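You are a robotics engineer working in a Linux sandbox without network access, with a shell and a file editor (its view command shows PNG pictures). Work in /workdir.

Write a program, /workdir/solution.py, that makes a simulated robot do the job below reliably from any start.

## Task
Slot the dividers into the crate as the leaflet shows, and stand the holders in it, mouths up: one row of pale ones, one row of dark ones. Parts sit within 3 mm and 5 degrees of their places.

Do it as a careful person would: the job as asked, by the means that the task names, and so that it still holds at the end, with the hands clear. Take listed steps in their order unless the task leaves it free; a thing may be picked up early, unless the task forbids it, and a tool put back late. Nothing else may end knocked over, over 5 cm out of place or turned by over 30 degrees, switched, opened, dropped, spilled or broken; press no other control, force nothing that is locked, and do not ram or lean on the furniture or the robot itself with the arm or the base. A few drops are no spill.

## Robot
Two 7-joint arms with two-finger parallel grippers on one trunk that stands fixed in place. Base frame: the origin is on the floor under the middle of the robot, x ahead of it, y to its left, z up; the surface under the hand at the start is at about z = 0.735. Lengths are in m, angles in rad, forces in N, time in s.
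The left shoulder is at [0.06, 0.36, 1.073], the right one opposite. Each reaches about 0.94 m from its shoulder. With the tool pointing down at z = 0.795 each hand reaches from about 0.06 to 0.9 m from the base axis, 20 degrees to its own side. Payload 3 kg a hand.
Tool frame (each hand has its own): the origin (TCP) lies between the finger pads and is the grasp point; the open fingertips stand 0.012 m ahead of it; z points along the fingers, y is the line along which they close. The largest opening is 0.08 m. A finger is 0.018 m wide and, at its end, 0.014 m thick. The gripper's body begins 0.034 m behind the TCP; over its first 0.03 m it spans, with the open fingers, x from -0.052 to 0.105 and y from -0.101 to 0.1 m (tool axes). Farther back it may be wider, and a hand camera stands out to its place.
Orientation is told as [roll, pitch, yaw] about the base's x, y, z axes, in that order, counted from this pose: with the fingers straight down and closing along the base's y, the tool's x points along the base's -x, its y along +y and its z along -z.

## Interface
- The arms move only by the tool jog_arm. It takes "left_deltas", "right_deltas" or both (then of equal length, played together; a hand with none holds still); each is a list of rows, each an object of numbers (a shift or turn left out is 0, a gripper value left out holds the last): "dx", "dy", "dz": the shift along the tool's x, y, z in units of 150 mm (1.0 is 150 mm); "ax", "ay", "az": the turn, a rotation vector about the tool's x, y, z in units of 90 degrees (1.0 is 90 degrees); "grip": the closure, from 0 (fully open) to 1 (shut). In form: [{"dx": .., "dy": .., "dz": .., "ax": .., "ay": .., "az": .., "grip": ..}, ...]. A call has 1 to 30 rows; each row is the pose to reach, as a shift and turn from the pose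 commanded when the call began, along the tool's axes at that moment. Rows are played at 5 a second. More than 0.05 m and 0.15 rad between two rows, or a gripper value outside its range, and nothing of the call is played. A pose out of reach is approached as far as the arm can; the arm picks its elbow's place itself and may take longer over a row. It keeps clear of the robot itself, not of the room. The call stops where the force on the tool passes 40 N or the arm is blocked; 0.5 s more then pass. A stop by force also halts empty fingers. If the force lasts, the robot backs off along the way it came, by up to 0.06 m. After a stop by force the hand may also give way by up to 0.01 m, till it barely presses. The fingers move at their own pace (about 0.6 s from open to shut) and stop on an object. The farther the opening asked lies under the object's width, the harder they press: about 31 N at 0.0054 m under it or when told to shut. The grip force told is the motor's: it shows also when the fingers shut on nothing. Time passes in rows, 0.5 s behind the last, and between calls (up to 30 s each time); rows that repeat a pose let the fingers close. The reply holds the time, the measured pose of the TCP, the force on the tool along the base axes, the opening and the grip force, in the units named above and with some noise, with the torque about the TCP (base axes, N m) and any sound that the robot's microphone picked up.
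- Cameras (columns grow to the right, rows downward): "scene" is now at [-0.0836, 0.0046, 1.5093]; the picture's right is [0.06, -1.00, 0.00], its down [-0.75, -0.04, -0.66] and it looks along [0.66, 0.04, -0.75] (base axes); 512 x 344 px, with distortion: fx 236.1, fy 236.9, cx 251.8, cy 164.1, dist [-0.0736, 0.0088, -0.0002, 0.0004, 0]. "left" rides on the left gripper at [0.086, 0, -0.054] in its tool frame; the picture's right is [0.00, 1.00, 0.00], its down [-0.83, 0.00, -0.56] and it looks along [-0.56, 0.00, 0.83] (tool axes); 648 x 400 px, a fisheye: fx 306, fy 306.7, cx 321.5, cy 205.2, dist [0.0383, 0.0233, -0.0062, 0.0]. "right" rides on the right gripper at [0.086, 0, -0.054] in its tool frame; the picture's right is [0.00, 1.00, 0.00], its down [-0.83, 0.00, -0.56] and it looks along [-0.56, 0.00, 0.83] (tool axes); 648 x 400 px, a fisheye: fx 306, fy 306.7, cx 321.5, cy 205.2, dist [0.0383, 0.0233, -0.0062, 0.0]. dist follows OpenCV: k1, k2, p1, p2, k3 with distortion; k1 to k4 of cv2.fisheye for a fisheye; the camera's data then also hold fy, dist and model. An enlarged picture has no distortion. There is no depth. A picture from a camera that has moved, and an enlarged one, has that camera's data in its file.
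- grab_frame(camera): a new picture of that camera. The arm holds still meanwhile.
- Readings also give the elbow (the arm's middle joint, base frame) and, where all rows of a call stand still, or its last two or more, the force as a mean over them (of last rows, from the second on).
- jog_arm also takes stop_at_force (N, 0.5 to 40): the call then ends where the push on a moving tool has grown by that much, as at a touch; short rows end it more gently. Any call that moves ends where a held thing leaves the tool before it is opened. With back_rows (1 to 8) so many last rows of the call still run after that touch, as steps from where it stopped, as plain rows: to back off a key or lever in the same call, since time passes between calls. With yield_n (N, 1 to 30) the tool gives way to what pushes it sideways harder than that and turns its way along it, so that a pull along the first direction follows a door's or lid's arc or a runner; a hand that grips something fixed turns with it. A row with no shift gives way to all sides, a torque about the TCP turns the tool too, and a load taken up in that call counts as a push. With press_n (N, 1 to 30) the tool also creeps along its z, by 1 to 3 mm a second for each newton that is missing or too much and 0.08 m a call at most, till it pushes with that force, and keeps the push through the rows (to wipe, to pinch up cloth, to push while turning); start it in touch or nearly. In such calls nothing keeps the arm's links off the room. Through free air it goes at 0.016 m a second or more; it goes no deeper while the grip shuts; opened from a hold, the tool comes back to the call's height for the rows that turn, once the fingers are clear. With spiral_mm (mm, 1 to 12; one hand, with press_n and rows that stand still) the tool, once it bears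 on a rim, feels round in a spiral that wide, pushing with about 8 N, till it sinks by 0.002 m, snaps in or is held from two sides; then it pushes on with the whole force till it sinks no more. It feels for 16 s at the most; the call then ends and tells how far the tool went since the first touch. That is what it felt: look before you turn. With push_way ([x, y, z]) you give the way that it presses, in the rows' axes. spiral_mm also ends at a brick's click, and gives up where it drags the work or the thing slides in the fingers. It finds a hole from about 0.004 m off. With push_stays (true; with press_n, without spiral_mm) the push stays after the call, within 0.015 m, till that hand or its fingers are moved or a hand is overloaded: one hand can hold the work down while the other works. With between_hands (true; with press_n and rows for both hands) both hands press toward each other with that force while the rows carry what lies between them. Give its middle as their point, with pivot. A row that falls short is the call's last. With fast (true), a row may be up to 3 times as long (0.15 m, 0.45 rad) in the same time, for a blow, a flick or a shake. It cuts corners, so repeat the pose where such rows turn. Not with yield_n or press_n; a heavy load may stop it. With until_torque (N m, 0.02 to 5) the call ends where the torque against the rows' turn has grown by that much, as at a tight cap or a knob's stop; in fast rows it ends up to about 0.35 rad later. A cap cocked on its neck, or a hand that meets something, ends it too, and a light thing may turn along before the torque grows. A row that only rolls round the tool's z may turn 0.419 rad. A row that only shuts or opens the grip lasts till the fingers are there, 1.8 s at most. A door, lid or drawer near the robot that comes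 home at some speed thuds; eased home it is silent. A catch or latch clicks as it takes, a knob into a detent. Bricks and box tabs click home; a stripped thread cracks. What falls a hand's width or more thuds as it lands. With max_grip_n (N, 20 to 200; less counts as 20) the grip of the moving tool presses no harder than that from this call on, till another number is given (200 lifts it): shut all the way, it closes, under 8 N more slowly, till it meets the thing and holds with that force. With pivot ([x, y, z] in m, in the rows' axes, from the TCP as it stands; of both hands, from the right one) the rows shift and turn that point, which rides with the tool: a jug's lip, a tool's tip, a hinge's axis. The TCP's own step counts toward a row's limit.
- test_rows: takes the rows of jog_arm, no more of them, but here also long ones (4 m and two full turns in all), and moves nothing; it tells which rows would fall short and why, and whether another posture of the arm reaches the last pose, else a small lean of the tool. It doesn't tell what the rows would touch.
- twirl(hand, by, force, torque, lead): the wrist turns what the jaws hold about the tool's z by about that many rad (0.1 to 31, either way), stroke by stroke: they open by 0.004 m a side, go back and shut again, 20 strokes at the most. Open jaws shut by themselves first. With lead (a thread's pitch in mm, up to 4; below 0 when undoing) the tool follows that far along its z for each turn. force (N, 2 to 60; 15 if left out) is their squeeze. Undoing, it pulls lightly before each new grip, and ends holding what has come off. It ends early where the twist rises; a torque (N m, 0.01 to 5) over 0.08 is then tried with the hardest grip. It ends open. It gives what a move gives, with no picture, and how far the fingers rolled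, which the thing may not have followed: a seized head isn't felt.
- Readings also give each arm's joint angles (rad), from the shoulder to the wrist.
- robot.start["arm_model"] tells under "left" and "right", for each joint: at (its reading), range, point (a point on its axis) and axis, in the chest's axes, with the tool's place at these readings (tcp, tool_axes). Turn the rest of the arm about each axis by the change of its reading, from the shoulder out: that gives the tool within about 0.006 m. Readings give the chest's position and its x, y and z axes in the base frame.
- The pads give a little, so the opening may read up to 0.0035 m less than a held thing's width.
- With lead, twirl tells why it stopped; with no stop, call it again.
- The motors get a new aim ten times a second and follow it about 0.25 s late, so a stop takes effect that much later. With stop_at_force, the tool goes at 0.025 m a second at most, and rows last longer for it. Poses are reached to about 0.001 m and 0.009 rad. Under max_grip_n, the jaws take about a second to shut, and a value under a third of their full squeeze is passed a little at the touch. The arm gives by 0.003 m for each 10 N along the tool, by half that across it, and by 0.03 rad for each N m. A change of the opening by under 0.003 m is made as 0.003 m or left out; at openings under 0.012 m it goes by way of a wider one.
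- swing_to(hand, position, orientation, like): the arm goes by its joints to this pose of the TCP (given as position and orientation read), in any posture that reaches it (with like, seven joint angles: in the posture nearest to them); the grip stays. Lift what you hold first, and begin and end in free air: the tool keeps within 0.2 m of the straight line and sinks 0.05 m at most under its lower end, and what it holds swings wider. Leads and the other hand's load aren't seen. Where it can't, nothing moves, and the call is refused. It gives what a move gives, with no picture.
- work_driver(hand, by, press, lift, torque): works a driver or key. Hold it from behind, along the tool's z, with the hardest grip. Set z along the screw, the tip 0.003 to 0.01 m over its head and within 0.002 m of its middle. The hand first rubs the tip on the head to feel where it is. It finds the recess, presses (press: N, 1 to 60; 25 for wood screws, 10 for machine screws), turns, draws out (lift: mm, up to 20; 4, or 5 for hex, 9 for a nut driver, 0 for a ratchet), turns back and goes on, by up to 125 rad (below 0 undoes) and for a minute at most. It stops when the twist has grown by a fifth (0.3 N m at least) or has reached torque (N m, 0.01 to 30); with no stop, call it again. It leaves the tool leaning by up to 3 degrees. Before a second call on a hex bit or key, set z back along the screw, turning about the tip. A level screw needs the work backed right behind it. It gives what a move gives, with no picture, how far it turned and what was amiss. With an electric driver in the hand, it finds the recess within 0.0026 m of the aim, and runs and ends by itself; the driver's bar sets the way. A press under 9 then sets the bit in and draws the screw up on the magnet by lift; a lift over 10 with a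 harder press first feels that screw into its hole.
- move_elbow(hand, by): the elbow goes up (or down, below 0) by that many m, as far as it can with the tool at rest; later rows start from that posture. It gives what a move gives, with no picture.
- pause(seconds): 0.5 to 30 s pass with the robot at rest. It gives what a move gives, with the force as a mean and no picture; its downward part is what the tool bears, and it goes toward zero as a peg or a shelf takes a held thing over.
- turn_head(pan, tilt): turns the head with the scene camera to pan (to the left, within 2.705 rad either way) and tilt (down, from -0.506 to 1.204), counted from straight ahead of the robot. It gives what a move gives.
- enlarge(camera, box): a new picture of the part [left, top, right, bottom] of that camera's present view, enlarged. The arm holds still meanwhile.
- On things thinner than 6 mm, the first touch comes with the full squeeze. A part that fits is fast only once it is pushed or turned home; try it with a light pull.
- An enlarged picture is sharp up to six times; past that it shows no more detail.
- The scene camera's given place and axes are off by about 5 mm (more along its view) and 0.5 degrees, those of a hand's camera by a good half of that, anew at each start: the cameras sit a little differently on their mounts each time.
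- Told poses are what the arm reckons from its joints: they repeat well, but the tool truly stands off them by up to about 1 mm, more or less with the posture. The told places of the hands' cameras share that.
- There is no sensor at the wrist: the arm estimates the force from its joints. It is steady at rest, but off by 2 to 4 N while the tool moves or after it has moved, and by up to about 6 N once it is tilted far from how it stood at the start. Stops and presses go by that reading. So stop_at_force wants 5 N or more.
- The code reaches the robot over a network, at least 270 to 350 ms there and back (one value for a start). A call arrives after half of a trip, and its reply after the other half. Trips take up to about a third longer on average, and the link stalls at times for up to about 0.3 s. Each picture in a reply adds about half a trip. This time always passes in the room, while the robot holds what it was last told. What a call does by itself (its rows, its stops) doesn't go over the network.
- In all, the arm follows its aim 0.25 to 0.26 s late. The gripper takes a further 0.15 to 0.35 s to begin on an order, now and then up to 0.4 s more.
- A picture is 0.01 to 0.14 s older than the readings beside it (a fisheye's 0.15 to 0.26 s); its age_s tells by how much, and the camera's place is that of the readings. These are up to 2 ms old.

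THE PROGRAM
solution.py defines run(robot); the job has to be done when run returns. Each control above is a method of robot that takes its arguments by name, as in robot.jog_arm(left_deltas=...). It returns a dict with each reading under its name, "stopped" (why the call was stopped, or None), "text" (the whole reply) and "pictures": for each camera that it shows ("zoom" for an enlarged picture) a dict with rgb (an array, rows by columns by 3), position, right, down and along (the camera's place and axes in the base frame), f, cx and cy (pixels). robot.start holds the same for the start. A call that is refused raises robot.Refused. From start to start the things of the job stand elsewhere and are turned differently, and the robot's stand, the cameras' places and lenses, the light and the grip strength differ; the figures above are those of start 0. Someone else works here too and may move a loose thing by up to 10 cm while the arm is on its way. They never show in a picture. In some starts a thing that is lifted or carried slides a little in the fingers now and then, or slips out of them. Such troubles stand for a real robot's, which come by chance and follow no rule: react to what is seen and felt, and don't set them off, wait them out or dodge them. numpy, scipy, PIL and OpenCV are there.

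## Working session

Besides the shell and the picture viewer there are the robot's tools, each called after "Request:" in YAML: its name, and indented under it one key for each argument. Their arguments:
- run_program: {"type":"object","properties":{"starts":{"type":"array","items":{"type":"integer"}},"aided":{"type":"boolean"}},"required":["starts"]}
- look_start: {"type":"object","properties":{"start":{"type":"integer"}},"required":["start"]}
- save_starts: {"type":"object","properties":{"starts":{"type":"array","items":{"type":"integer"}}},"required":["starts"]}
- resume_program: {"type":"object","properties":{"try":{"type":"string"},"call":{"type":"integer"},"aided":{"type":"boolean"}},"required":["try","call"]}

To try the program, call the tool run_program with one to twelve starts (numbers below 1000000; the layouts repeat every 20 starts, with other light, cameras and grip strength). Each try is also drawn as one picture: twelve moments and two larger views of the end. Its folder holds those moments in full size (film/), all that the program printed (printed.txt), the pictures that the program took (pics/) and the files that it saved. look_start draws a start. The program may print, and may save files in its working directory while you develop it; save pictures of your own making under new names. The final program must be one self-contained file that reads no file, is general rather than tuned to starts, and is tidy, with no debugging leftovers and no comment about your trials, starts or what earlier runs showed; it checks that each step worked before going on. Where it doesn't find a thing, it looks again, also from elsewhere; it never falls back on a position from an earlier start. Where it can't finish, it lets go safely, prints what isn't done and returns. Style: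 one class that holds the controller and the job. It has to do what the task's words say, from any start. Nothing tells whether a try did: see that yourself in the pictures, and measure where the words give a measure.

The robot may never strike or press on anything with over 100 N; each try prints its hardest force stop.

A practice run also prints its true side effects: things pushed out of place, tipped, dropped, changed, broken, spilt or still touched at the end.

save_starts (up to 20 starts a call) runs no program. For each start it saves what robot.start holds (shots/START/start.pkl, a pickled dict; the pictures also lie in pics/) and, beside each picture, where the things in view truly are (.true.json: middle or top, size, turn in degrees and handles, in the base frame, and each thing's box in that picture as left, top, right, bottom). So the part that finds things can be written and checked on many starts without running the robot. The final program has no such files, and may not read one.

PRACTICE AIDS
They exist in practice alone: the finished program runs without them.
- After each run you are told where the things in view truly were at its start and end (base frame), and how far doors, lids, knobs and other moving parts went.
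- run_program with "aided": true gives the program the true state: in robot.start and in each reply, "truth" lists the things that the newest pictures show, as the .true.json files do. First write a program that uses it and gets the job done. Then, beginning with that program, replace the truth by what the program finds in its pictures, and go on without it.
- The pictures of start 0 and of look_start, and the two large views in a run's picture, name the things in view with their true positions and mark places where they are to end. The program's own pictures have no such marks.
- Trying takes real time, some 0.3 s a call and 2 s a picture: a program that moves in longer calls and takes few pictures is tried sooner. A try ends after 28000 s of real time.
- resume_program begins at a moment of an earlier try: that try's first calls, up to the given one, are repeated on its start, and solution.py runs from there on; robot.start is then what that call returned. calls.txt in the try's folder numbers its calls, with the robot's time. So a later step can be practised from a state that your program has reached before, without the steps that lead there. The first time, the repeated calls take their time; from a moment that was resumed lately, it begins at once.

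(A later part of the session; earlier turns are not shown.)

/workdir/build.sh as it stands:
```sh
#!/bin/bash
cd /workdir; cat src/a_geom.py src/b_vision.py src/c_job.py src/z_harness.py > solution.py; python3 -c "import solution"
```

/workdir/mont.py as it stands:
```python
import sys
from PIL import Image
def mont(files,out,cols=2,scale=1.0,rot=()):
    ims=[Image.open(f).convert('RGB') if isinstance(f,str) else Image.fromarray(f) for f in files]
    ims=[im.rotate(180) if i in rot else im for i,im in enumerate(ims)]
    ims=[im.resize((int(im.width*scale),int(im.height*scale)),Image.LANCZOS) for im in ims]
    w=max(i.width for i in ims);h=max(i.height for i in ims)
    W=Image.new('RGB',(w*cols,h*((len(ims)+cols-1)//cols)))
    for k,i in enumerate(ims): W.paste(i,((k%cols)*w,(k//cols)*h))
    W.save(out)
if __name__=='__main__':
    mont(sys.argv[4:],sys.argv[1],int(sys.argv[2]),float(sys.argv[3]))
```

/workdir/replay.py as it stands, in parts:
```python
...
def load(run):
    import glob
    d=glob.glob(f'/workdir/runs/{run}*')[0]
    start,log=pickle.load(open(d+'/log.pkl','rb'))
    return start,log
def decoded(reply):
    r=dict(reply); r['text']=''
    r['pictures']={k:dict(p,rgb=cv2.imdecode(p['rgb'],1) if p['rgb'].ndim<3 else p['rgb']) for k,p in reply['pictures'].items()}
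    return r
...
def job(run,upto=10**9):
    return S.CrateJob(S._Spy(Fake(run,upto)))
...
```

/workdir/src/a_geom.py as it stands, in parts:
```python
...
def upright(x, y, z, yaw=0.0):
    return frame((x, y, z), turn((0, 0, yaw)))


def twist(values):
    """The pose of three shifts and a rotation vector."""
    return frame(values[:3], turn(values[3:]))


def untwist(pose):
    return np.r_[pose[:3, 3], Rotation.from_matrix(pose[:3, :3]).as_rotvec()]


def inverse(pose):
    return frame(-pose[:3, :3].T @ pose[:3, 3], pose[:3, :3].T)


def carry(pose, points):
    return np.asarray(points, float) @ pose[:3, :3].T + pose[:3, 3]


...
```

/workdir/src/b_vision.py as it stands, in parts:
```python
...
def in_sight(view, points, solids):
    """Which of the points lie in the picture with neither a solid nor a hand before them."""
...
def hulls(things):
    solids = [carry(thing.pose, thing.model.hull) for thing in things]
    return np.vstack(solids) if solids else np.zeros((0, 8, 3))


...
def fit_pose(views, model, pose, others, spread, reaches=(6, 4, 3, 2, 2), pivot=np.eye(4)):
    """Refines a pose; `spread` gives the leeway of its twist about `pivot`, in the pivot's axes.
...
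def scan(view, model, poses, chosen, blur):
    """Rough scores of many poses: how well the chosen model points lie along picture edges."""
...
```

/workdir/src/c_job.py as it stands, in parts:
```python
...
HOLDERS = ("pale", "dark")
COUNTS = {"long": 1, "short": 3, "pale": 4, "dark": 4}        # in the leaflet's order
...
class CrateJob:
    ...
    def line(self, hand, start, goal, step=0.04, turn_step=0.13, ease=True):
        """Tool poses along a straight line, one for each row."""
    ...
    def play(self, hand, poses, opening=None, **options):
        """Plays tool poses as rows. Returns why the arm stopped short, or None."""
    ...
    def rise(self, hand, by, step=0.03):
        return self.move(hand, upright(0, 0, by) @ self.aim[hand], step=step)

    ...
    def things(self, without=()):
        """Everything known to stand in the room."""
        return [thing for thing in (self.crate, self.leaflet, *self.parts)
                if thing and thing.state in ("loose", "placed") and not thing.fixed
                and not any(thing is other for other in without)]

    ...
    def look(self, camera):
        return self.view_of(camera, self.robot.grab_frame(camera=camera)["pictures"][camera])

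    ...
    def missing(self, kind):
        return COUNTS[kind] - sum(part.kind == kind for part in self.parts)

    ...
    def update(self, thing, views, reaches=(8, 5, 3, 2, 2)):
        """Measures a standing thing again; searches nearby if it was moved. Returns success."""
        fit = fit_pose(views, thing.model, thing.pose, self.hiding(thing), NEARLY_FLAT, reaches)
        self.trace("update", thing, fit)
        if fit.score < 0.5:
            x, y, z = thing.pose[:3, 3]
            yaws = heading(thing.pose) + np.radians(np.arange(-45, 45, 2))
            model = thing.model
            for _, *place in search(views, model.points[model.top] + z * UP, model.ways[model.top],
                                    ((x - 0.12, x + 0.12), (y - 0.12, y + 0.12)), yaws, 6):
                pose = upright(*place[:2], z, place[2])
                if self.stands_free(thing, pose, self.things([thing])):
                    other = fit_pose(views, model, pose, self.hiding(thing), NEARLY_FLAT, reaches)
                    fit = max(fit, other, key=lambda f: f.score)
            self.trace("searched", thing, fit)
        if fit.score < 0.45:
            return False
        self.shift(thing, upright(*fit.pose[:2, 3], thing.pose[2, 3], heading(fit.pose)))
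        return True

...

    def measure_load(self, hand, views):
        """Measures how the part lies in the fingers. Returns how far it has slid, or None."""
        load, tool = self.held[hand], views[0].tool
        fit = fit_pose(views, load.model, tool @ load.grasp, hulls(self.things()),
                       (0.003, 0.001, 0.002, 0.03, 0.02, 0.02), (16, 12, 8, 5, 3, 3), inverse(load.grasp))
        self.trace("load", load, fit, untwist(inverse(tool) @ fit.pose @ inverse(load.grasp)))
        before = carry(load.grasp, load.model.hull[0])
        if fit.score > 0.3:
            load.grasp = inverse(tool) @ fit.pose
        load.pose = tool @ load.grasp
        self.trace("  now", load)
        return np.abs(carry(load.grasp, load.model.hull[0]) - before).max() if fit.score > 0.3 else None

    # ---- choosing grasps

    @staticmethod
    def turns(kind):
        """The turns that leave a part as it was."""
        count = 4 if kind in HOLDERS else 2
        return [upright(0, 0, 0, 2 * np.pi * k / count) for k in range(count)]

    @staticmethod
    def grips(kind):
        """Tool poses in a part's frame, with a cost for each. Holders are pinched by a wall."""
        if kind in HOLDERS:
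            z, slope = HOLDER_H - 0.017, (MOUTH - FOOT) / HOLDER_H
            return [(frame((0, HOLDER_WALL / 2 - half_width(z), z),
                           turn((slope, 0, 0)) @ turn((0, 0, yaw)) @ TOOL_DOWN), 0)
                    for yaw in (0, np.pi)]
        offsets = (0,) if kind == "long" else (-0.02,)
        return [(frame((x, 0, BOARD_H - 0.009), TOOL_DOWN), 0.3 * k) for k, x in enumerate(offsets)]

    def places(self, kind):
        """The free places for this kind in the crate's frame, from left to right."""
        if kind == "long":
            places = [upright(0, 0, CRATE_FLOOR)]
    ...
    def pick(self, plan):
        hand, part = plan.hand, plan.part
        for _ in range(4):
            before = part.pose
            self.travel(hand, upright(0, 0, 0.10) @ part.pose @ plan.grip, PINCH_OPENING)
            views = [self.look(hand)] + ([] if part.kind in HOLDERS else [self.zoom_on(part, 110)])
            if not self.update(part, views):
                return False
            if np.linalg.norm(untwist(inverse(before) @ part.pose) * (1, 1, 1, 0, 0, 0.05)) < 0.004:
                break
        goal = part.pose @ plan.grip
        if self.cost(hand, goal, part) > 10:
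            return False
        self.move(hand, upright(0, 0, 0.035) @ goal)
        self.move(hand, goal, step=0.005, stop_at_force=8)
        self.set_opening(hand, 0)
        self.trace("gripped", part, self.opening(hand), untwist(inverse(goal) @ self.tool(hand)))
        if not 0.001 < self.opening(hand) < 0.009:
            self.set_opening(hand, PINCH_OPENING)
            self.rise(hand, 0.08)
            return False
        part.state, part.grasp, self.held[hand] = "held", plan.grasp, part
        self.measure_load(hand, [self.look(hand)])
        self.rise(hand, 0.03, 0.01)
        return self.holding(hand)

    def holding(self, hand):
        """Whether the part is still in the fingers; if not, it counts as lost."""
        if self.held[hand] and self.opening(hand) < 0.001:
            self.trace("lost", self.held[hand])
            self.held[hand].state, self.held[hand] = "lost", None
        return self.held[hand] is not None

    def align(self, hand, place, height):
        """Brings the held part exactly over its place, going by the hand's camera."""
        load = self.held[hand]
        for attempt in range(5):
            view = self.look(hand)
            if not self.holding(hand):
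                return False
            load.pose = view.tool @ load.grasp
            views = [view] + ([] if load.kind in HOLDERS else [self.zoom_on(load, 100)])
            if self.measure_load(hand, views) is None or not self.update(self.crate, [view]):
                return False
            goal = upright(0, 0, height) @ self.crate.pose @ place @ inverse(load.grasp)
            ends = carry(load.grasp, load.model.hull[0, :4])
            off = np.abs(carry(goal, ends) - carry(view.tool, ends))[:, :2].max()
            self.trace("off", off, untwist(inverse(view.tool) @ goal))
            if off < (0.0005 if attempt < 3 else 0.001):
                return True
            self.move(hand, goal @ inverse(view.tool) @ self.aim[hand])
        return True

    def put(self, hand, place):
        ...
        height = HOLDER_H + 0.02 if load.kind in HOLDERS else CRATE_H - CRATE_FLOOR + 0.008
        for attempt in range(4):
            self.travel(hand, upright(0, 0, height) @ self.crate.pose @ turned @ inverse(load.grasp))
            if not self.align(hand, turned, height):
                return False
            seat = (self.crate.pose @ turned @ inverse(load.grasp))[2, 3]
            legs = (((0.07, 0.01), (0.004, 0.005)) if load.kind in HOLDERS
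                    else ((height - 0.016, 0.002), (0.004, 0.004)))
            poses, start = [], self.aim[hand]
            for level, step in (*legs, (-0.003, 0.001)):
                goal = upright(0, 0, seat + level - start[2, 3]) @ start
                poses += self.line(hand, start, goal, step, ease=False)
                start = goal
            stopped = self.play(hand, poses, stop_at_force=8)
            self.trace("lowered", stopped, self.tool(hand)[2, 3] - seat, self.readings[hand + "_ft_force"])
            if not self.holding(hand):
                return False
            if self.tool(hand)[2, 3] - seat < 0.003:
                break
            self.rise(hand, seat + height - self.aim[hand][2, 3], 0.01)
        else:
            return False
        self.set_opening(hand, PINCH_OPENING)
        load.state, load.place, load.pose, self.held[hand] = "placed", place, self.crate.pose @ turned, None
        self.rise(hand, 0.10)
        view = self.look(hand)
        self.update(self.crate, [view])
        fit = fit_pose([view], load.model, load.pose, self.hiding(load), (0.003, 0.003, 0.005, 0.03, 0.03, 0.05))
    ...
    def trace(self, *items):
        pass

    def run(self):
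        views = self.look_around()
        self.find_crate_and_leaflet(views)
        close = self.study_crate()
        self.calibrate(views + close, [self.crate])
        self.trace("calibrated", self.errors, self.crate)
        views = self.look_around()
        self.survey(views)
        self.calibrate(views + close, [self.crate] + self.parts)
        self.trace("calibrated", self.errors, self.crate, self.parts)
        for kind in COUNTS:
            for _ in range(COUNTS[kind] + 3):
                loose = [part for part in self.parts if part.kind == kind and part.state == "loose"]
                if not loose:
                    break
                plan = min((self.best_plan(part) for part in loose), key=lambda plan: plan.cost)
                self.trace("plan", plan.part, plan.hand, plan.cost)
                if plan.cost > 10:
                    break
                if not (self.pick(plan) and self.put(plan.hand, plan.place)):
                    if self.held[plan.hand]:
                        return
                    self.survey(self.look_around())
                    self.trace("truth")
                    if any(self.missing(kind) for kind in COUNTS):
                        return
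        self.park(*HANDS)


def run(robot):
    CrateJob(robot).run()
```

View /tmp/a.png

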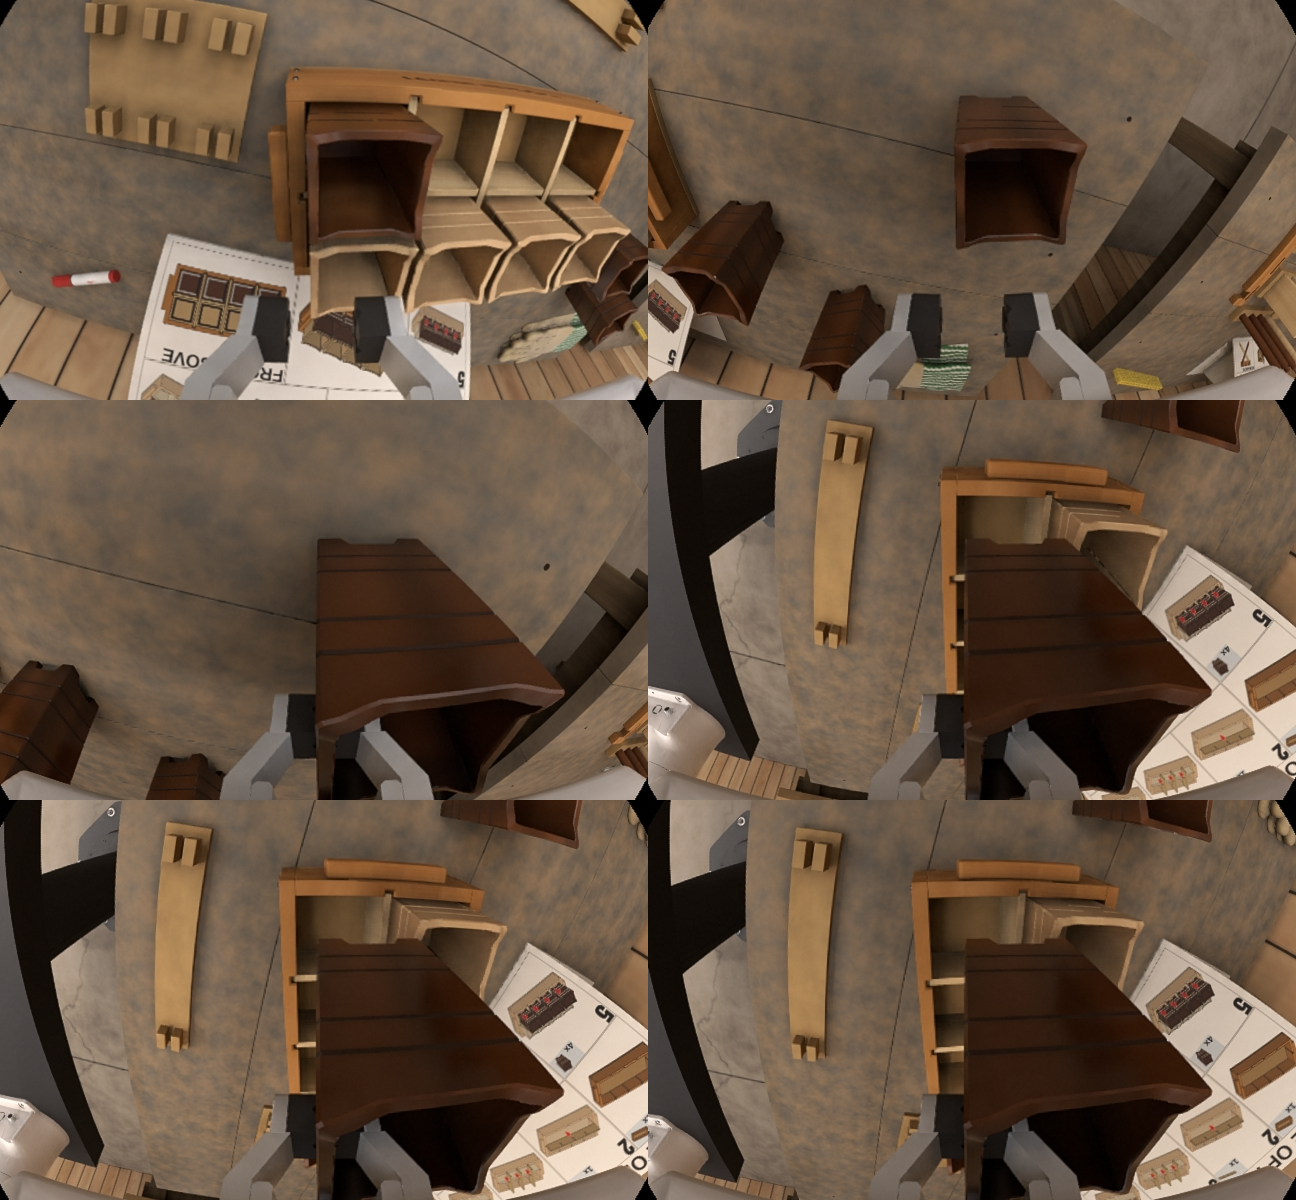

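```bash
cd /workdir && cut -c1-200 runs/007_start5/printed.txt | awk '/^\[5[5-9] |^\[6[0-9] |^\[7[0-9] /' | grep -v " load " | sed 's/s0.[0-9][0-9] err/err/'; cat > t5.py <<'EOF'
from replay import *
st,log=load('007_start5')
pics=[(i+1,decoded(r)['pictures']) for i,(n,k,r) in enumerate(log) if r['pictures'] and 58<i<76]
print([i for i,_ in pics])
mont([list(p.values())[0]['rgb'] for i,p in pics][:4],'/tmp/a.png',2,1)
for i in (62,70,75): print(log[i][2]['right_moment'],log[i][2]['right_ft_force'])
EOF
python3 t5.py
```

```text
[55 122s]   now short(0.541,-0.458,0.772 y-0.1 l0.9 err 0.5,0.6,0.3 -0.1d t0)
[59 131s]   now short(0.523,-0.173,0.842 y-1.1 l0.1 err 0.1,0.9,-0.2 -0.1d t1)
[59 131s] update crate(0.525,-0.098,0.770 y-91.2 l0.0 err -0.1,0.2,0.0 -0.2d t0) fit[s0.77 n862 e[0.1, 0.1, 0.1, 1.2, 1.1, 0.9]]
[59 131s] off 0.0013 m[-1.2, -0.5, -0.2, -0.9, -1.4, -1.3]
[62 133s]   now short(0.524,-0.174,0.842 y-1.0 l0.1 err 0.2,1.3,0.2 -0.0d t1)
[62 133s] update crate(0.526,-0.098,0.770 y-91.0 l0.0 err 0.6,0.4,0.0 0.0d t0) fit[s0.80 n860 e[0.1, 0.1, 0.1, 1.1, 1.1, 0.8]]
[62 133s] off 0.0004 m[0.4, 0.3, 0.2, 1.0, -1.1, 0.8]
[63 138s] lowered stopped in row 11 (right hand): the forc 0.0538 [-0.8, -0.7, -0.1]
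[67 143s]   now short(0.524,-0.174,0.842 y-0.7 l0.2 err 0.4,1.0,0.4 0.3d t1)
[67 143s] update crate(0.525,-0.097,0.770 y-91.0 l0.0 err 0.2,0.6,0.0 -0.0d t0) fit[s0.79 n860 e[0.1, 0.1, 0.1, 1.2, 1.1, 0.9]]
[67 143s] off 0.0013 m[0.4, 0.9, 0.3, -0.1, 4.0, 6.6]
[70 146s]   now short(0.523,-0.173,0.842 y-1.1 l0.3 err 0.4,0.9,0.3 -0.1d t1)
[70 146s] update crate(0.525,-0.097,0.770 y-91.0 l0.0 err 0.3,0.7,0.0 -0.0d t0) fit[s0.80 n860 e[0.1, 0.1, 0.1, 1.1, 1.1, 0.8]]
[70 146s] off 0.0004 m[-0.5, -0.3, 0.2, 1.6, 4.4, -1.4]
[71 151s] lowered stopped in row 17 (right hand): the forc 0.0269 [-0.5, -1.0, 1.1]
[75 158s]   now short(0.524,-0.173,0.842 y-1.1 l0.2 err -0.4,0.8,-0.3 -0.1d t1)
[75 158s] update crate(0.525,-0.097,0.770 y-91.1 l0.0 err 0.2,0.6,0.0 -0.1d t0) fit[s0.78 n859 e[0.1, 0.1, 0.1, 1.2, 1.1, 0.8]]
[75 158s] off 0.0005 m[-0.1, -0.3, -0.3, 3.6, -0.4, 0.1]
[76 166s] lowered stopped in row 30 (right hand): the forc 0.0005 [-1.5, -0.1, 1.9]
[79 170s] update crate(0.525,-0.098,0.770 y-91.1 l0.0 err 0.1,0.5,0.0 -0.1d t0) fit[s0.77 n958 e[0.1, 0.1, 0.1, 1.2, 1.2, 0.8]]
[79 170s] check short(0.524,-0.173,0.772 y-1.1 l0.0 err -0.4,0.9,0.0 -0.1d t1) fit[s0.93 n81 e[3.0, 1.5, 3.9, 26.0, 29.4, 2.9]] m[-0.0, -0.1, 0.1, 0.6, -0.9, -0.2]
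[79 170s] plan short(0.539,-0.349,0.772 y0.0 l0.0 err -0.8,0.6,0.0 0.0d t0) right 3.1432
[61, 62, 66, 67, 69, 70, 74, 75]
[0.11, 0.03, 0.06] [-0.8, -0.7, -0.1]
[0.1, -0.1, 0.03] [-0.5, -1.0, 1.1]
[0.05, -0.24, 0.02] [-1.5, -0.1, 1.9]
```

View /tmp/a.png

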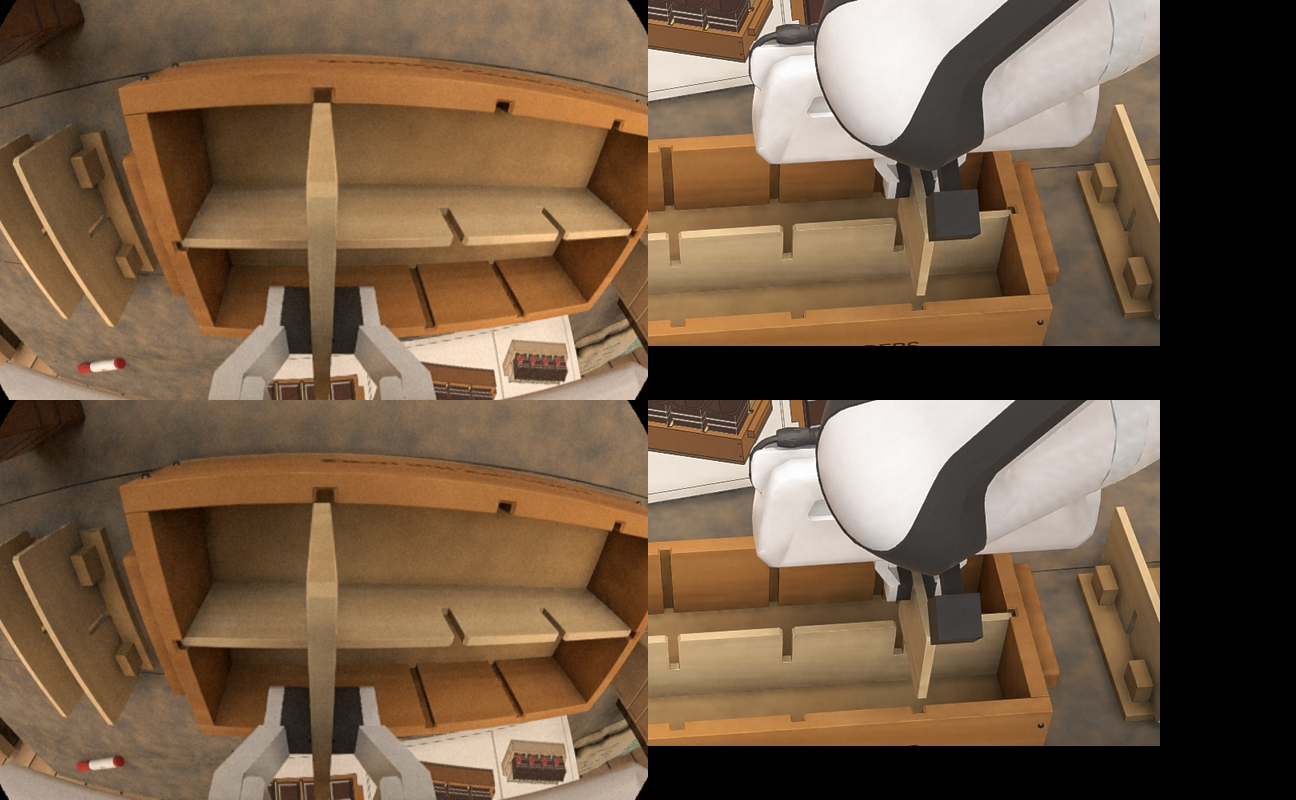

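```bash
cd /workdir && python3 - <<'EOF'
s=open('src/c_job.py').read()
old=s[s.index('    def measure_load'):s.index('    # ---- choosing grasps')]
new='''    def measure_load(self, hand, views):
        """Measures how the part lies in the fingers, where it can slide and swivel between the
        pads. Returns how far it has moved there, or None if the pictures don't show it."""
        load, tool = self.held[hand], views[0].tool
        others = hulls(self.things())

        def refine(grasp, reaches):
            return fit_pose(views, load.model, tool @ grasp, others,
                            (0.002, 0.0005, 0.002, 0.015, 0.02, 0.01), reaches, inverse(grasp))

        slid = untwist(load.grasp @ inverse(load.clasp)) * (1, 0, 1, 0, 1, 0)
        fit = refine(twist(slid) @ load.clasp, (4, 3, 2, 2))
        grasps = np.array([twist(slid + (x, 0, z, 0, pitch, 0)) @ load.clasp
                           for x in np.linspace(-0.016, 0.016, 17) for z in np.linspace(-0.006, 0.018, 13)
                           for pitch in np.linspace(-0.3, 0.3, 25)])
        scores = 0
        for view in views:
            pose = tool @ load.grasp
            seen = in_sight(view, carry(pose, load.model.points),
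                            np.vstack([carry(pose, load.model.solids), others]))
            if seen.sum() > 10:
                scores = scores + scan(view, load.model, tool @ grasps, seen, 1.5)
        for k in np.argsort(-scores * np.ones(len(grasps)))[:4]:
            other = refine(grasps[k], (6, 4, 3, 2, 2))
            if other.score > fit.score + 0.04:
                self.trace("better", fit, other)
                fit = other
        before = carry(load.grasp, load.model.hull[0])
        if fit.score > 0.45:
            load.grasp = inverse(tool) @ fit.pose
        load.pose = tool @ load.grasp
        self.trace("load", load, fit, untwist(load.grasp @ inverse(load.clasp)))
        return np.abs(carry(load.grasp, load.model.hull[0]) - before).max() if fit.score > 0.45 else None

'''
s=s.replace(old,new)
s=s.replace('''        part.state, part.grasp, self.held[hand] = "held", plan.grasp, part
''','''        part.state, part.grasp, part.clasp, self.held[hand] = "held", plan.grasp, plan.grasp, part
''')
s=s.replace('''            self.trace("off", off, untwist(inverse(view.tool) @ goal))
            if off < (0.0005 if attempt < 3 else 0.001):''','''            self.trace("off", off)
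            if off < (0.0005 if attempt < 2 and load.kind not in HOLDERS else 0.0009):''')
old=s[s.index('            poses, start = [], self.aim[hand]\n'):s.index('            self.rise(hand, seat + height')]
new='''            over = self.aim[hand]
            for force in (10, 14, 18):
                poses, start = [], self.aim[hand]
                for level, step in (*legs, (-0.003, 0.001)):
                    goal = upright(0, 0, seat + level - over[2, 3]) @ over
                    if goal[2, 3] < start[2, 3]:
                        poses += self.line(hand, start, goal, step, ease=False)
                        start = goal
                stopped = self.play(hand, poses, stop_at_force=force)
                left = self.tool(hand)[2, 3] - seat
                self.trace("lowered", stopped, left, self.readings[hand + "_ft_force"])
                if left < 0.003 or load.kind in HOLDERS or left > height - 0.012:
                    break
            if not self.holding(hand):
                return False
            self.measure_load(hand, [self.look(hand)])
            miss = untwist(inverse(self.crate.pose @ turned) @ load.pose)
            self.trace("seated", miss)
            if np.abs(miss[:3]).max() < 0.004 and np.abs(miss[3:]).max() < 0.04:
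                break
'''
s=s.replace(old,new)
s=s.replace('''                    self.trace("truth")
                    if any(self.missing(kind) for kind in COUNTS):
                        return
''','''                    self.trace("truth")
''')
s=s.replace('''        self.trace("update", thing, fit)
''','''        self.trace("update", thing.kind, fit.score, untwist(inverse(thing.pose) @ fit.pose))
''')
open('src/c_job.py','w').write(s)
EOF
./build.sh; cat > t5.py <<'EOF'
from replay import *
import time
j=job('007_start4',44)
t=time.time()
try: j.run()
except End as e: print(e)
print(time.time()-t)
EOF
python3 t5.py | tail -8 | cut -c1-220
```

```text
[36 81s] update long 0.8134 m[-0.2, -0.2, 0.0, 1.0, 0.8, -1.2]
[39 89s] gripped long(0.385,0.099,0.772 y90.0 l0.0 s0.74 err -0.2,-0.8,0.0 -0.0d t0) 0.0057 m[-0.1, 0.1, -0.6, 0.0, -3.0, 0.0]
[40 89s] load long(0.385,0.099,0.772 y-90.1 l0.2 s0.74 err 0.0,-0.6,0.3 -0.1d t0) fit[s0.82 n53 e[0.5, 0.3, 1.5, 9.9, 14.8, 4.8]] m[0.3, 0.2, 0.0, 2.7, 4.5, 1.5]
[44 96s] load long(0.601,0.076,0.842 y-74.8 l1.1 s0.74 err 0.8,-0.5,-0.3 0.2d t0) fit[s0.86 n337 e[0.4, 0.2, 0.8, 4.6, 3.5, 3.3]] m[0.5, 0.3, 0.4, -14.3, 0.7, 1.4]
[44 96s] update crate 0.8449 m[-0.1, 0.5, 0.3, 0.4, 0.0, -0.7]
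[44 96s] off 0.0003
(44, 'jog_arm')
19.8672034740448
```

Request:
run_program:
  starts: [0,1,2,3,6,7,8,9]
  aided: true

```text
start 0: the program ran to its end; ended at 182 s after 89 calls; force stops 0; side effects: cr long is still touched; picture: runs/008_start0/film.png
truly, at the start (base frame, m): carrying crate middle [0.64, -0.001, 0.77], turned 111.0 degrees; long divider middle [0.435, 0.0, 0.772], turned -90.0 degrees; short divider middle [0.64, -0.25, 0.772], turned 0.0 degrees; short divider middle [0.64, -0.305, 0.772], turned 0.0 degrees; short divider middle [0.64, -0.36, 0.772], turned 0.0 degrees; bare holder middle [0.427, 0.214, 0.794], turned 177.0 degrees; bare holder middle [0.555, 0.38, 0.794], turned -85.0 degrees; bare holder middle [0.668, 0.295, 0.794], turned -74.0 degrees; bare holder middle [0.482, -0.383, 0.794], turned 92.0 degrees; stained holder middle [0.45, 0.396, 0.794], turned -168.0 degrees; stained holder middle [0.545, 0.258, 0.794], turned 15.0 degrees; stained holder middle [0.801, 0.392, 0.794], turned -6.0 degrees; stained holder middle [0.504, -0.289, 0.794], turned -84.0 degrees; leaflet middle [0.913, -0.014, 0.868], turned -89.0 degrees
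truly, at the end (base frame, m): carrying crate middle [0.638, -0.001, 0.77], turned 111.0 degrees; long divider middle [0.638, -0.002, 0.843], turned -69.0 degrees; short divider middle [0.64, -0.25, 0.772], turned 0.0 degrees; short divider middle [0.64, -0.305, 0.772], turned 0.0 degrees; short divider middle [0.64, -0.36, 0.772], turned 0.0 degrees; bare holder middle [0.427, 0.214, 0.794], turned 177.0 degrees; bare holder middle [0.555, 0.38, 0.794], turned -85.0 degrees; bare holder middle [0.668, 0.295, 0.794], turned -74.0 degrees; bare holder middle [0.482, -0.383, 0.794], turned 92.0 degrees; stained holder middle [0.45, 0.396, 0.794], turned -168.0 degrees; stained holder middle [0.545, 0.258, 0.794], turned 15.0 degrees; stained holder middle [0.801, 0.392, 0.794], turned -6.0 degrees; stained holder middle [0.504, -0.289, 0.794], turned -84.0 degrees; leaflet middle [0.913, -0.014, 0.868], turned -89.0 degrees

start 1: the program ran to its end; ended at 177 s after 83 calls; force stops 0; side effects: cr long is still touched; picture: runs/008_start1/film.png
truly, at the start (base frame, m): carrying crate middle [0.534, 0.105, 0.77], turned -78.0 degrees; long divider middle [0.385, 0.1, 0.772], turned -90.0 degrees; short divider middle [0.59, -0.15, 0.772], turned 0.0 degrees; short divider middle [0.59, -0.205, 0.772], turned 0.0 degrees; short divider middle [0.59, -0.26, 0.772], turned 0.0 degrees; bare holder middle [0.382, 0.415, 0.794], turned -55.0 degrees; bare holder middle [0.591, 0.5, 0.794], turned -144.0 degrees; bare holder middle [0.684, 0.37, 0.794], turned -87.0 degrees; bare holder middle [0.643, -0.358, 0.794], turned 32.0 degrees; stained holder middle [0.387, 0.573, 0.794], turned 71.0 degrees; stained holder middle [0.558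, 0.39, 0.794], turned -71.0 degrees; stained holder middle [0.714, 0.473, 0.794], turned 28.0 degrees; stained holder middle [0.385, -0.22, 0.794], turned -137.0 degrees; leaflet middle [0.857, 0.082, 0.868], turned -106.0 degrees
truly, at the end (base frame, m): carrying crate middle [0.534, 0.105, 0.77], turned -78.0 degrees; long divider middle [0.535, 0.105, 0.841], turned -79.0 degrees; short divider middle [0.59, -0.15, 0.772], turned 0.0 degrees; short divider middle [0.59, -0.205, 0.772], turned 0.0 degrees; short divider middle [0.59, -0.26, 0.772], turned 0.0 degrees; bare holder middle [0.382, 0.415, 0.794], turned -55.0 degrees; bare holder middle [0.591, 0.5, 0.794], turned -144.0 degrees; bare holder middle [0.684, 0.37, 0.794], turned -87.0 degrees; bare holder middle [0.643, -0.358, 0.794], turned 32.0 degrees; stained holder middle [0.387, 0.573, 0.794], turned 71.0 degrees; stained holder middle [0.558, 0.39, 0.794], turned -71.0 degrees; stained holder middle [0.714, 0.473, 0.794], turned 28.0 degrees; stained holder middle [0.385, -0.22, 0.794], turned -137.0 degrees; leaflet middle [0.857, 0.082, 0.868], turned -106.0 degrees

start 2: the program ran to its end; ended at 121 s after 61 calls; force stops 0; side effects: cr long is still touched; picture: runs/008_start2/film.png
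truly, at the start (base frame, m): carrying crate middle [0.537, -0.025, 0.77], turned -97.0 degrees; long divider middle [0.385, 0.0, 0.772], turned -90.0 degrees; short divider middle [0.59, -0.25, 0.772], turned 0.0 degrees; short divider middle [0.59, -0.305, 0.772], turned 0.0 degrees; short divider middle [0.59, -0.36, 0.772], turned 0.0 degrees; bare holder middle [0.4, 0.257, 0.794], turned 28.0 degrees; bare holder middle [0.504, 0.405, 0.794], turned -14.0 degrees; bare holder middle [0.621, 0.355, 0.794], turned -107.0 degrees; bare holder middle [0.436, -0.394, 0.794], turned 26.0 degrees; stained holder middle [0.393, 0.376, 0.794], turned 15.0 degrees; stained holder middle [0.611, 0.224, 0.794], turned -60.0 degrees; stained holder middle [0.726, 0.391, 0.794], turned -22.0 degrees; stained holder middle [0.427, -0.279, 0.794], turned -14.0 degrees; leaflet middle [0.79, 0.033, 0.868], turned -92.0 degrees; work gloves middle [0.903, 0.448, 0.748], turned -78.0 degrees
truly, at the end (base frame, m): carrying crate middle [0.537, -0.023, 0.77], turned -97.0 degrees; long divider middle [0.537, -0.027, 0.862], turned -97.0 degrees; short divider middle [0.59, -0.25, 0.772], turned 0.0 degrees; short divider middle [0.59, -0.305, 0.772], turned 0.0 degrees; short divider middle [0.59, -0.36, 0.772], turned 0.0 degrees; bare holder middle [0.4, 0.257, 0.794], turned 28.0 degrees; bare holder middle [0.504, 0.405, 0.794], turned -14.0 degrees; bare holder middle [0.621, 0.355, 0.794], turned -107.0 degrees; bare holder middle [0.436, -0.394, 0.794], turned 26.0 degrees; stained holder middle [0.393, 0.376, 0.794], turned 15.0 degrees; stained holder middle [0.611, 0.224, 0.794], turned -60.0 degrees; stained holder middle [0.726, 0.391, 0.794], turned -22.0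 degrees; stained holder middle [0.427, -0.279, 0.794], turned -14.0 degrees; leaflet middle [0.79, 0.033, 0.868], turned -92.0 degrees

start 3: the program ran to its end; ended at 563 s after 249 calls; force stops 0; side effects: none; picture: runs/008_start3/film.png
truly, at the start (base frame, m): carrying crate middle [0.646, 0.077, 0.77], turned -78.0 degrees; long divider middle [0.435, 0.1, 0.772], turned -90.0 degrees; short divider middle [0.64, -0.15, 0.772], turned 0.0 degrees; short divider middle [0.64, -0.205, 0.772], turned 0.0 degrees; short divider middle [0.64, -0.26, 0.772], turned 0.0 degrees; bare holder middle [0.568, 0.329, 0.794], turned -168.0 degrees; bare holder middle [0.589, 0.484, 0.794], turned 74.0 degrees; bare holder middle [0.67, 0.333, 0.794], turned 12.0 degrees; bare holder middle [0.459, -0.345, 0.794], turned -157.0 degrees; stained holder middle [0.455, 0.581, 0.794], turned -78.0 degrees; stained holder middle [0.435, 0.43, 0.794], turned -32.0 degrees; stained holder middle [0.724, 0.499, 0.794], turned 163.0 degrees; stained holder middle [0.456, -0.157, 0.794], turned 95.0 degrees
truly, at the end (base frame, m): carrying crate middle [0.646, 0.077, 0.77], turned -78.0 degrees; long divider middle [0.647, 0.077, 0.772], turned -78.0 degrees; short divider middle [0.632, 0.152, 0.772], turned 12.0 degrees; short divider middle [0.647, 0.078, 0.772], turned 12.0 degrees; short divider middle [0.662, 0.003, 0.772], turned 12.0 degrees; bare holder middle [0.661, 0.196, 0.802], turned 102.0 degrees; bare holder middle [0.676, 0.122, 0.802], turned 12.0 degrees; bare holder middle [0.693, 0.049, 0.802], turned 12.0 degrees; bare holder middle [0.707, -0.026, 0.802], turned -78.0 degrees; stained holder middle [0.601, 0.108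, 0.802], turned -168.0 degrees; stained holder middle [0.586, 0.181, 0.802], turned 12.0 degrees; stained holder middle [0.618, 0.034, 0.802], turned -168.0 degrees; stained holder middle [0.634, -0.041, 0.802], turned -168.0 degrees

start 6: the program ran to its end; ended at 567 s after 256 calls; force stops 0; side effects: none; picture: runs/008_start6/film.png
truly, at the start (base frame, m): carrying crate middle [0.49, 0.068, 0.77], turned -80.0 degrees; long divider middle [0.335, 0.1, 0.772], turned -90.0 degrees; short divider middle [0.54, -0.15, 0.772], turned 0.0 degrees; short divider middle [0.54, -0.205, 0.772], turned 0.0 degrees; short divider middle [0.54, -0.26, 0.772], turned 0.0 degrees; bare holder middle [0.765, 0.326, 0.794], turned -126.0 degrees; bare holder middle [0.577, 0.448, 0.794], turned -85.0 degrees; bare holder middle [0.538, 0.321, 0.794], turned -40.0 degrees; bare holder middle [0.394, -0.254, 0.794], turned -25.0 degrees; stained holder middle [0.347, 0.482, 0.794], turned -15.0 degrees; stained holder middle [0.405, 0.351, 0.794], turned -104.0 degrees; stained holder middle [0.585, 0.588, 0.794], turned -34.0 degrees; stained holder middle [0.699, -0.322, 0.794], turned -55.0 degrees; leaflet middle [0.798, 0.038, 0.868], turned -85.0 degrees
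truly, at the end (base frame, m): carrying crate middle [0.49, 0.068, 0.77], turned -80.0 degrees; long divider middle [0.49, 0.069, 0.772], turned -80.0 degrees; short divider middle [0.504, -0.006, 0.772], turned 10.0 degrees; short divider middle [0.49, 0.069, 0.772], turned -170.0 degrees; short divider middle [0.477, 0.144, 0.772], turned -170.0 degrees; bare holder middle [0.534, 0.038, 0.802], turned -169.0 degrees; bare holder middle [0.52, 0.113, 0.802], turned -80.0 degrees; bare holder middle [0.507, 0.188, 0.802], turned -80.0 degrees; bare holder middle [0.548, -0.036, 0.802], turned -79.0 degrees; stained holder middle [0.445, 0.1, 0.802], turned -170.0 degrees; stained holder middle [0.432, 0.173, 0.802], turned 10.0 degrees; stained holder middle [0.46, 0.025, 0.802], turned -80.0 degrees; stained holder middle [0.472, -0.051, 0.802], turned 10.0 degrees

start 7: the program ran to its end; ended at 144 s after 68 calls; force stops 0; side effects: cr short is still touched; picture: runs/008_start7/film.png
truly, at the start (base frame, m): carrying crate middle [0.601, 0.068, 0.77], turned -82.0 degrees; long divider middle [0.435, 0.1, 0.772], turned -90.0 degrees; short divider middle [0.64, -0.15, 0.772], turned 0.0 degrees; short divider middle [0.64, -0.205, 0.772], turned 0.0 degrees; short divider middle [0.64, -0.26, 0.772], turned 0.0 degrees; bare holder middle [0.495, 0.345, 0.794], turned -31.0 degrees; bare holder middle [0.645, 0.584, 0.794], turned 121.0 degrees; bare holder middle [0.619, 0.322, 0.794], turned -89.0 degrees; bare holder middle [0.6, -0.34, 0.794], turned 160.0 degrees; stained holder middle [0.5, 0.558, 0.794], turned -66.0 degrees; stained holder middle [0.479, 0.455, 0.794], turned -1.0 degrees; stained holder middle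 [0.782, 0.524, 0.794], turned -7.0 degrees; stained holder middle [0.496, -0.174, 0.794], turned -8.0 degrees; leaflet middle [0.866, 0.091, 0.868], turned -87.0 degrees
truly, at the end (base frame, m): carrying crate middle [0.601, 0.068, 0.77], turned -82.0 degrees; long divider middle [0.601, 0.068, 0.772], turned -82.0 degrees; short divider middle [0.611, -0.008, 0.842], turned -172.0 degrees; short divider middle [0.64, -0.205, 0.772], turned 0.0 degrees; short divider middle [0.64, -0.26, 0.772], turned 0.0 degrees; bare holder middle [0.495, 0.345, 0.794], turned -31.0 degrees; bare holder middle [0.645, 0.584, 0.794], turned 121.0 degrees; bare holder middle [0.619, 0.322, 0.794], turned -89.0 degrees; bare holder middle [0.6, -0.34, 0.794], turned 160.0 degrees; stained holder middle [0.5, 0.558, 0.794], turned -66.0 degrees; stained holder middle [0.479, 0.455, 0.794], turned -1.0 degrees; stained holder middle [0.782, 0.524, 0.794], turned -7.0 degrees; stained holder middle [0.496, -0.174, 0.794], turned -8.0 degrees; leaflet middle [0.866, 0.091, 0.868], turned -87.0 degrees

start 8: the program ran to its end; ended at 165 s after 80 calls; force stops 0; side effects: cr short is still touched; picture: runs/008_start8/film.png
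truly, at the start (base frame, m): carrying crate middle [0.615, -0.005, 0.77], turned -98.0 degrees; long divider middle [0.435, 0.0, 0.772], turned -90.0 degrees; short divider middle [0.64, -0.25, 0.772], turned 0.0 degrees; short divider middle [0.64, -0.305, 0.772], turned 0.0 degrees; short divider middle [0.64, -0.36, 0.772], turned 0.0 degrees; bare holder middle [0.578, 0.28, 0.794], turned 70.0 degrees; bare holder middle [0.567, 0.465, 0.794], turned 82.0 degrees; bare holder middle [0.681, 0.302, 0.794], turned -101.0 degrees; bare holder middle [0.497, -0.327, 0.794], turned -82.0 degrees; stained holder middle [0.444, 0.495, 0.794], turned -92.0 degrees; stained holder middle [0.798, 0.357, 0.794], turned 84.0 degrees; stained holder middle [0.714, 0.465, 0.794], turned 100.0 degrees; stained holder middle [0.683, -0.445, 0.794], turned -106.0 degrees
truly, at the end (base frame, m): carrying crate middle [0.614, -0.005, 0.77], turned -98.0 degrees; long divider middle [0.613, -0.003, 0.772], turned -98.0 degrees; short divider middle [0.565, -0.072, 0.859], turned -8.0 degrees; short divider middle [0.64, -0.305, 0.772], turned 0.0 degrees; short divider middle [0.64, -0.36, 0.772], turned 0.0 degrees; bare holder middle [0.578, 0.28, 0.794], turned 70.0 degrees; bare holder middle [0.567, 0.465, 0.794], turned 82.0 degrees; bare holder middle [0.681, 0.302, 0.794], turned -101.0 degrees; bare holder middle [0.497, -0.327, 0.794], turned -82.0 degrees; stained holder middle [0.444, 0.495, 0.794], turned -92.0 degrees; stained holder middle [0.798, 0.357, 0.794], turned 84.0 degrees; stained holder middle [0.714, 0.465, 0.794], turned 100.0 degrees; stained holder middle [0.683, -0.445, 0.794], turned -106.0 degrees; leaflet middle [0.885, 0.034, 0.868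], turned -96.0 degrees

start 9: the program ran to its end; ended at 579 s after 286 calls; force stops 0; side effects: none; picture: runs/008_start9/film.png
truly, at the start (base frame, m): carrying crate middle [0.457, 0.002, 0.77], turned -87.0 degrees; long divider middle [0.285, 0.0, 0.772], turned -90.0 degrees; short divider middle [0.49, -0.25, 0.772], turned 0.0 degrees; short divider middle [0.49, -0.305, 0.772], turned 0.0 degrees; short divider middle [0.49, -0.36, 0.772], turned 0.0 degrees; bare holder middle [0.411, 0.492, 0.794], turned -66.0 degrees; bare holder middle [0.305, 0.243, 0.794], turned -1.0 degrees; bare holder middle [0.625, 0.201, 0.794], turned -92.0 degrees; bare holder middle [0.402, -0.451, 0.794], turned 22.0 degrees; stained holder middle [0.344, 0.369, 0.794], turned -60.0 degrees; stained holder middle [0.505, 0.26, 0.794], turned -54.0 degrees; stained holder middle [0.608, 0.42, 0.794], turned -29.0 degrees; stained holder middle [0.326, -0.273, 0.794], turned -35.0 degrees; leaflet middle [0.74, -0.091, 0.868], turned -82.0 degrees; marker pen middle [0.79, -0.44, 0.744], turned -65.0 degrees
truly, at the end (base frame, m): carrying crate middle [0.457, 0.002, 0.77], turned -87.0 degrees; long divider middle [0.457, 0.002, 0.772], turned -87.0 degrees; short divider middle [0.461, -0.073, 0.772], turned -177.0 degrees; short divider middle [0.457, 0.002, 0.772], turned -177.0 degrees; short divider middle [0.453, 0.078, 0.772], turned -177.0 degrees; bare holder middle [0.488, 0.119, 0.802], turned -87.0 degrees; bare holder middle [0.492, 0.042, 0.802], turned 3.0 degrees; bare holder middle [0.498, -0.033, 0.802], turned -86.0 degrees; bare holder middle [0.502, -0.11, 0.802], turned 4.0 degrees; stained holder middle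 [0.412, 0.113, 0.802], turned 4.0 degrees; stained holder middle [0.505, 0.26, 0.794], turned -54.0 degrees; stained holder middle [0.608, 0.42, 0.794], turned -29.0 degrees; stained holder middle [0.364, -0.219, 0.798], turned -39.0 degrees
```

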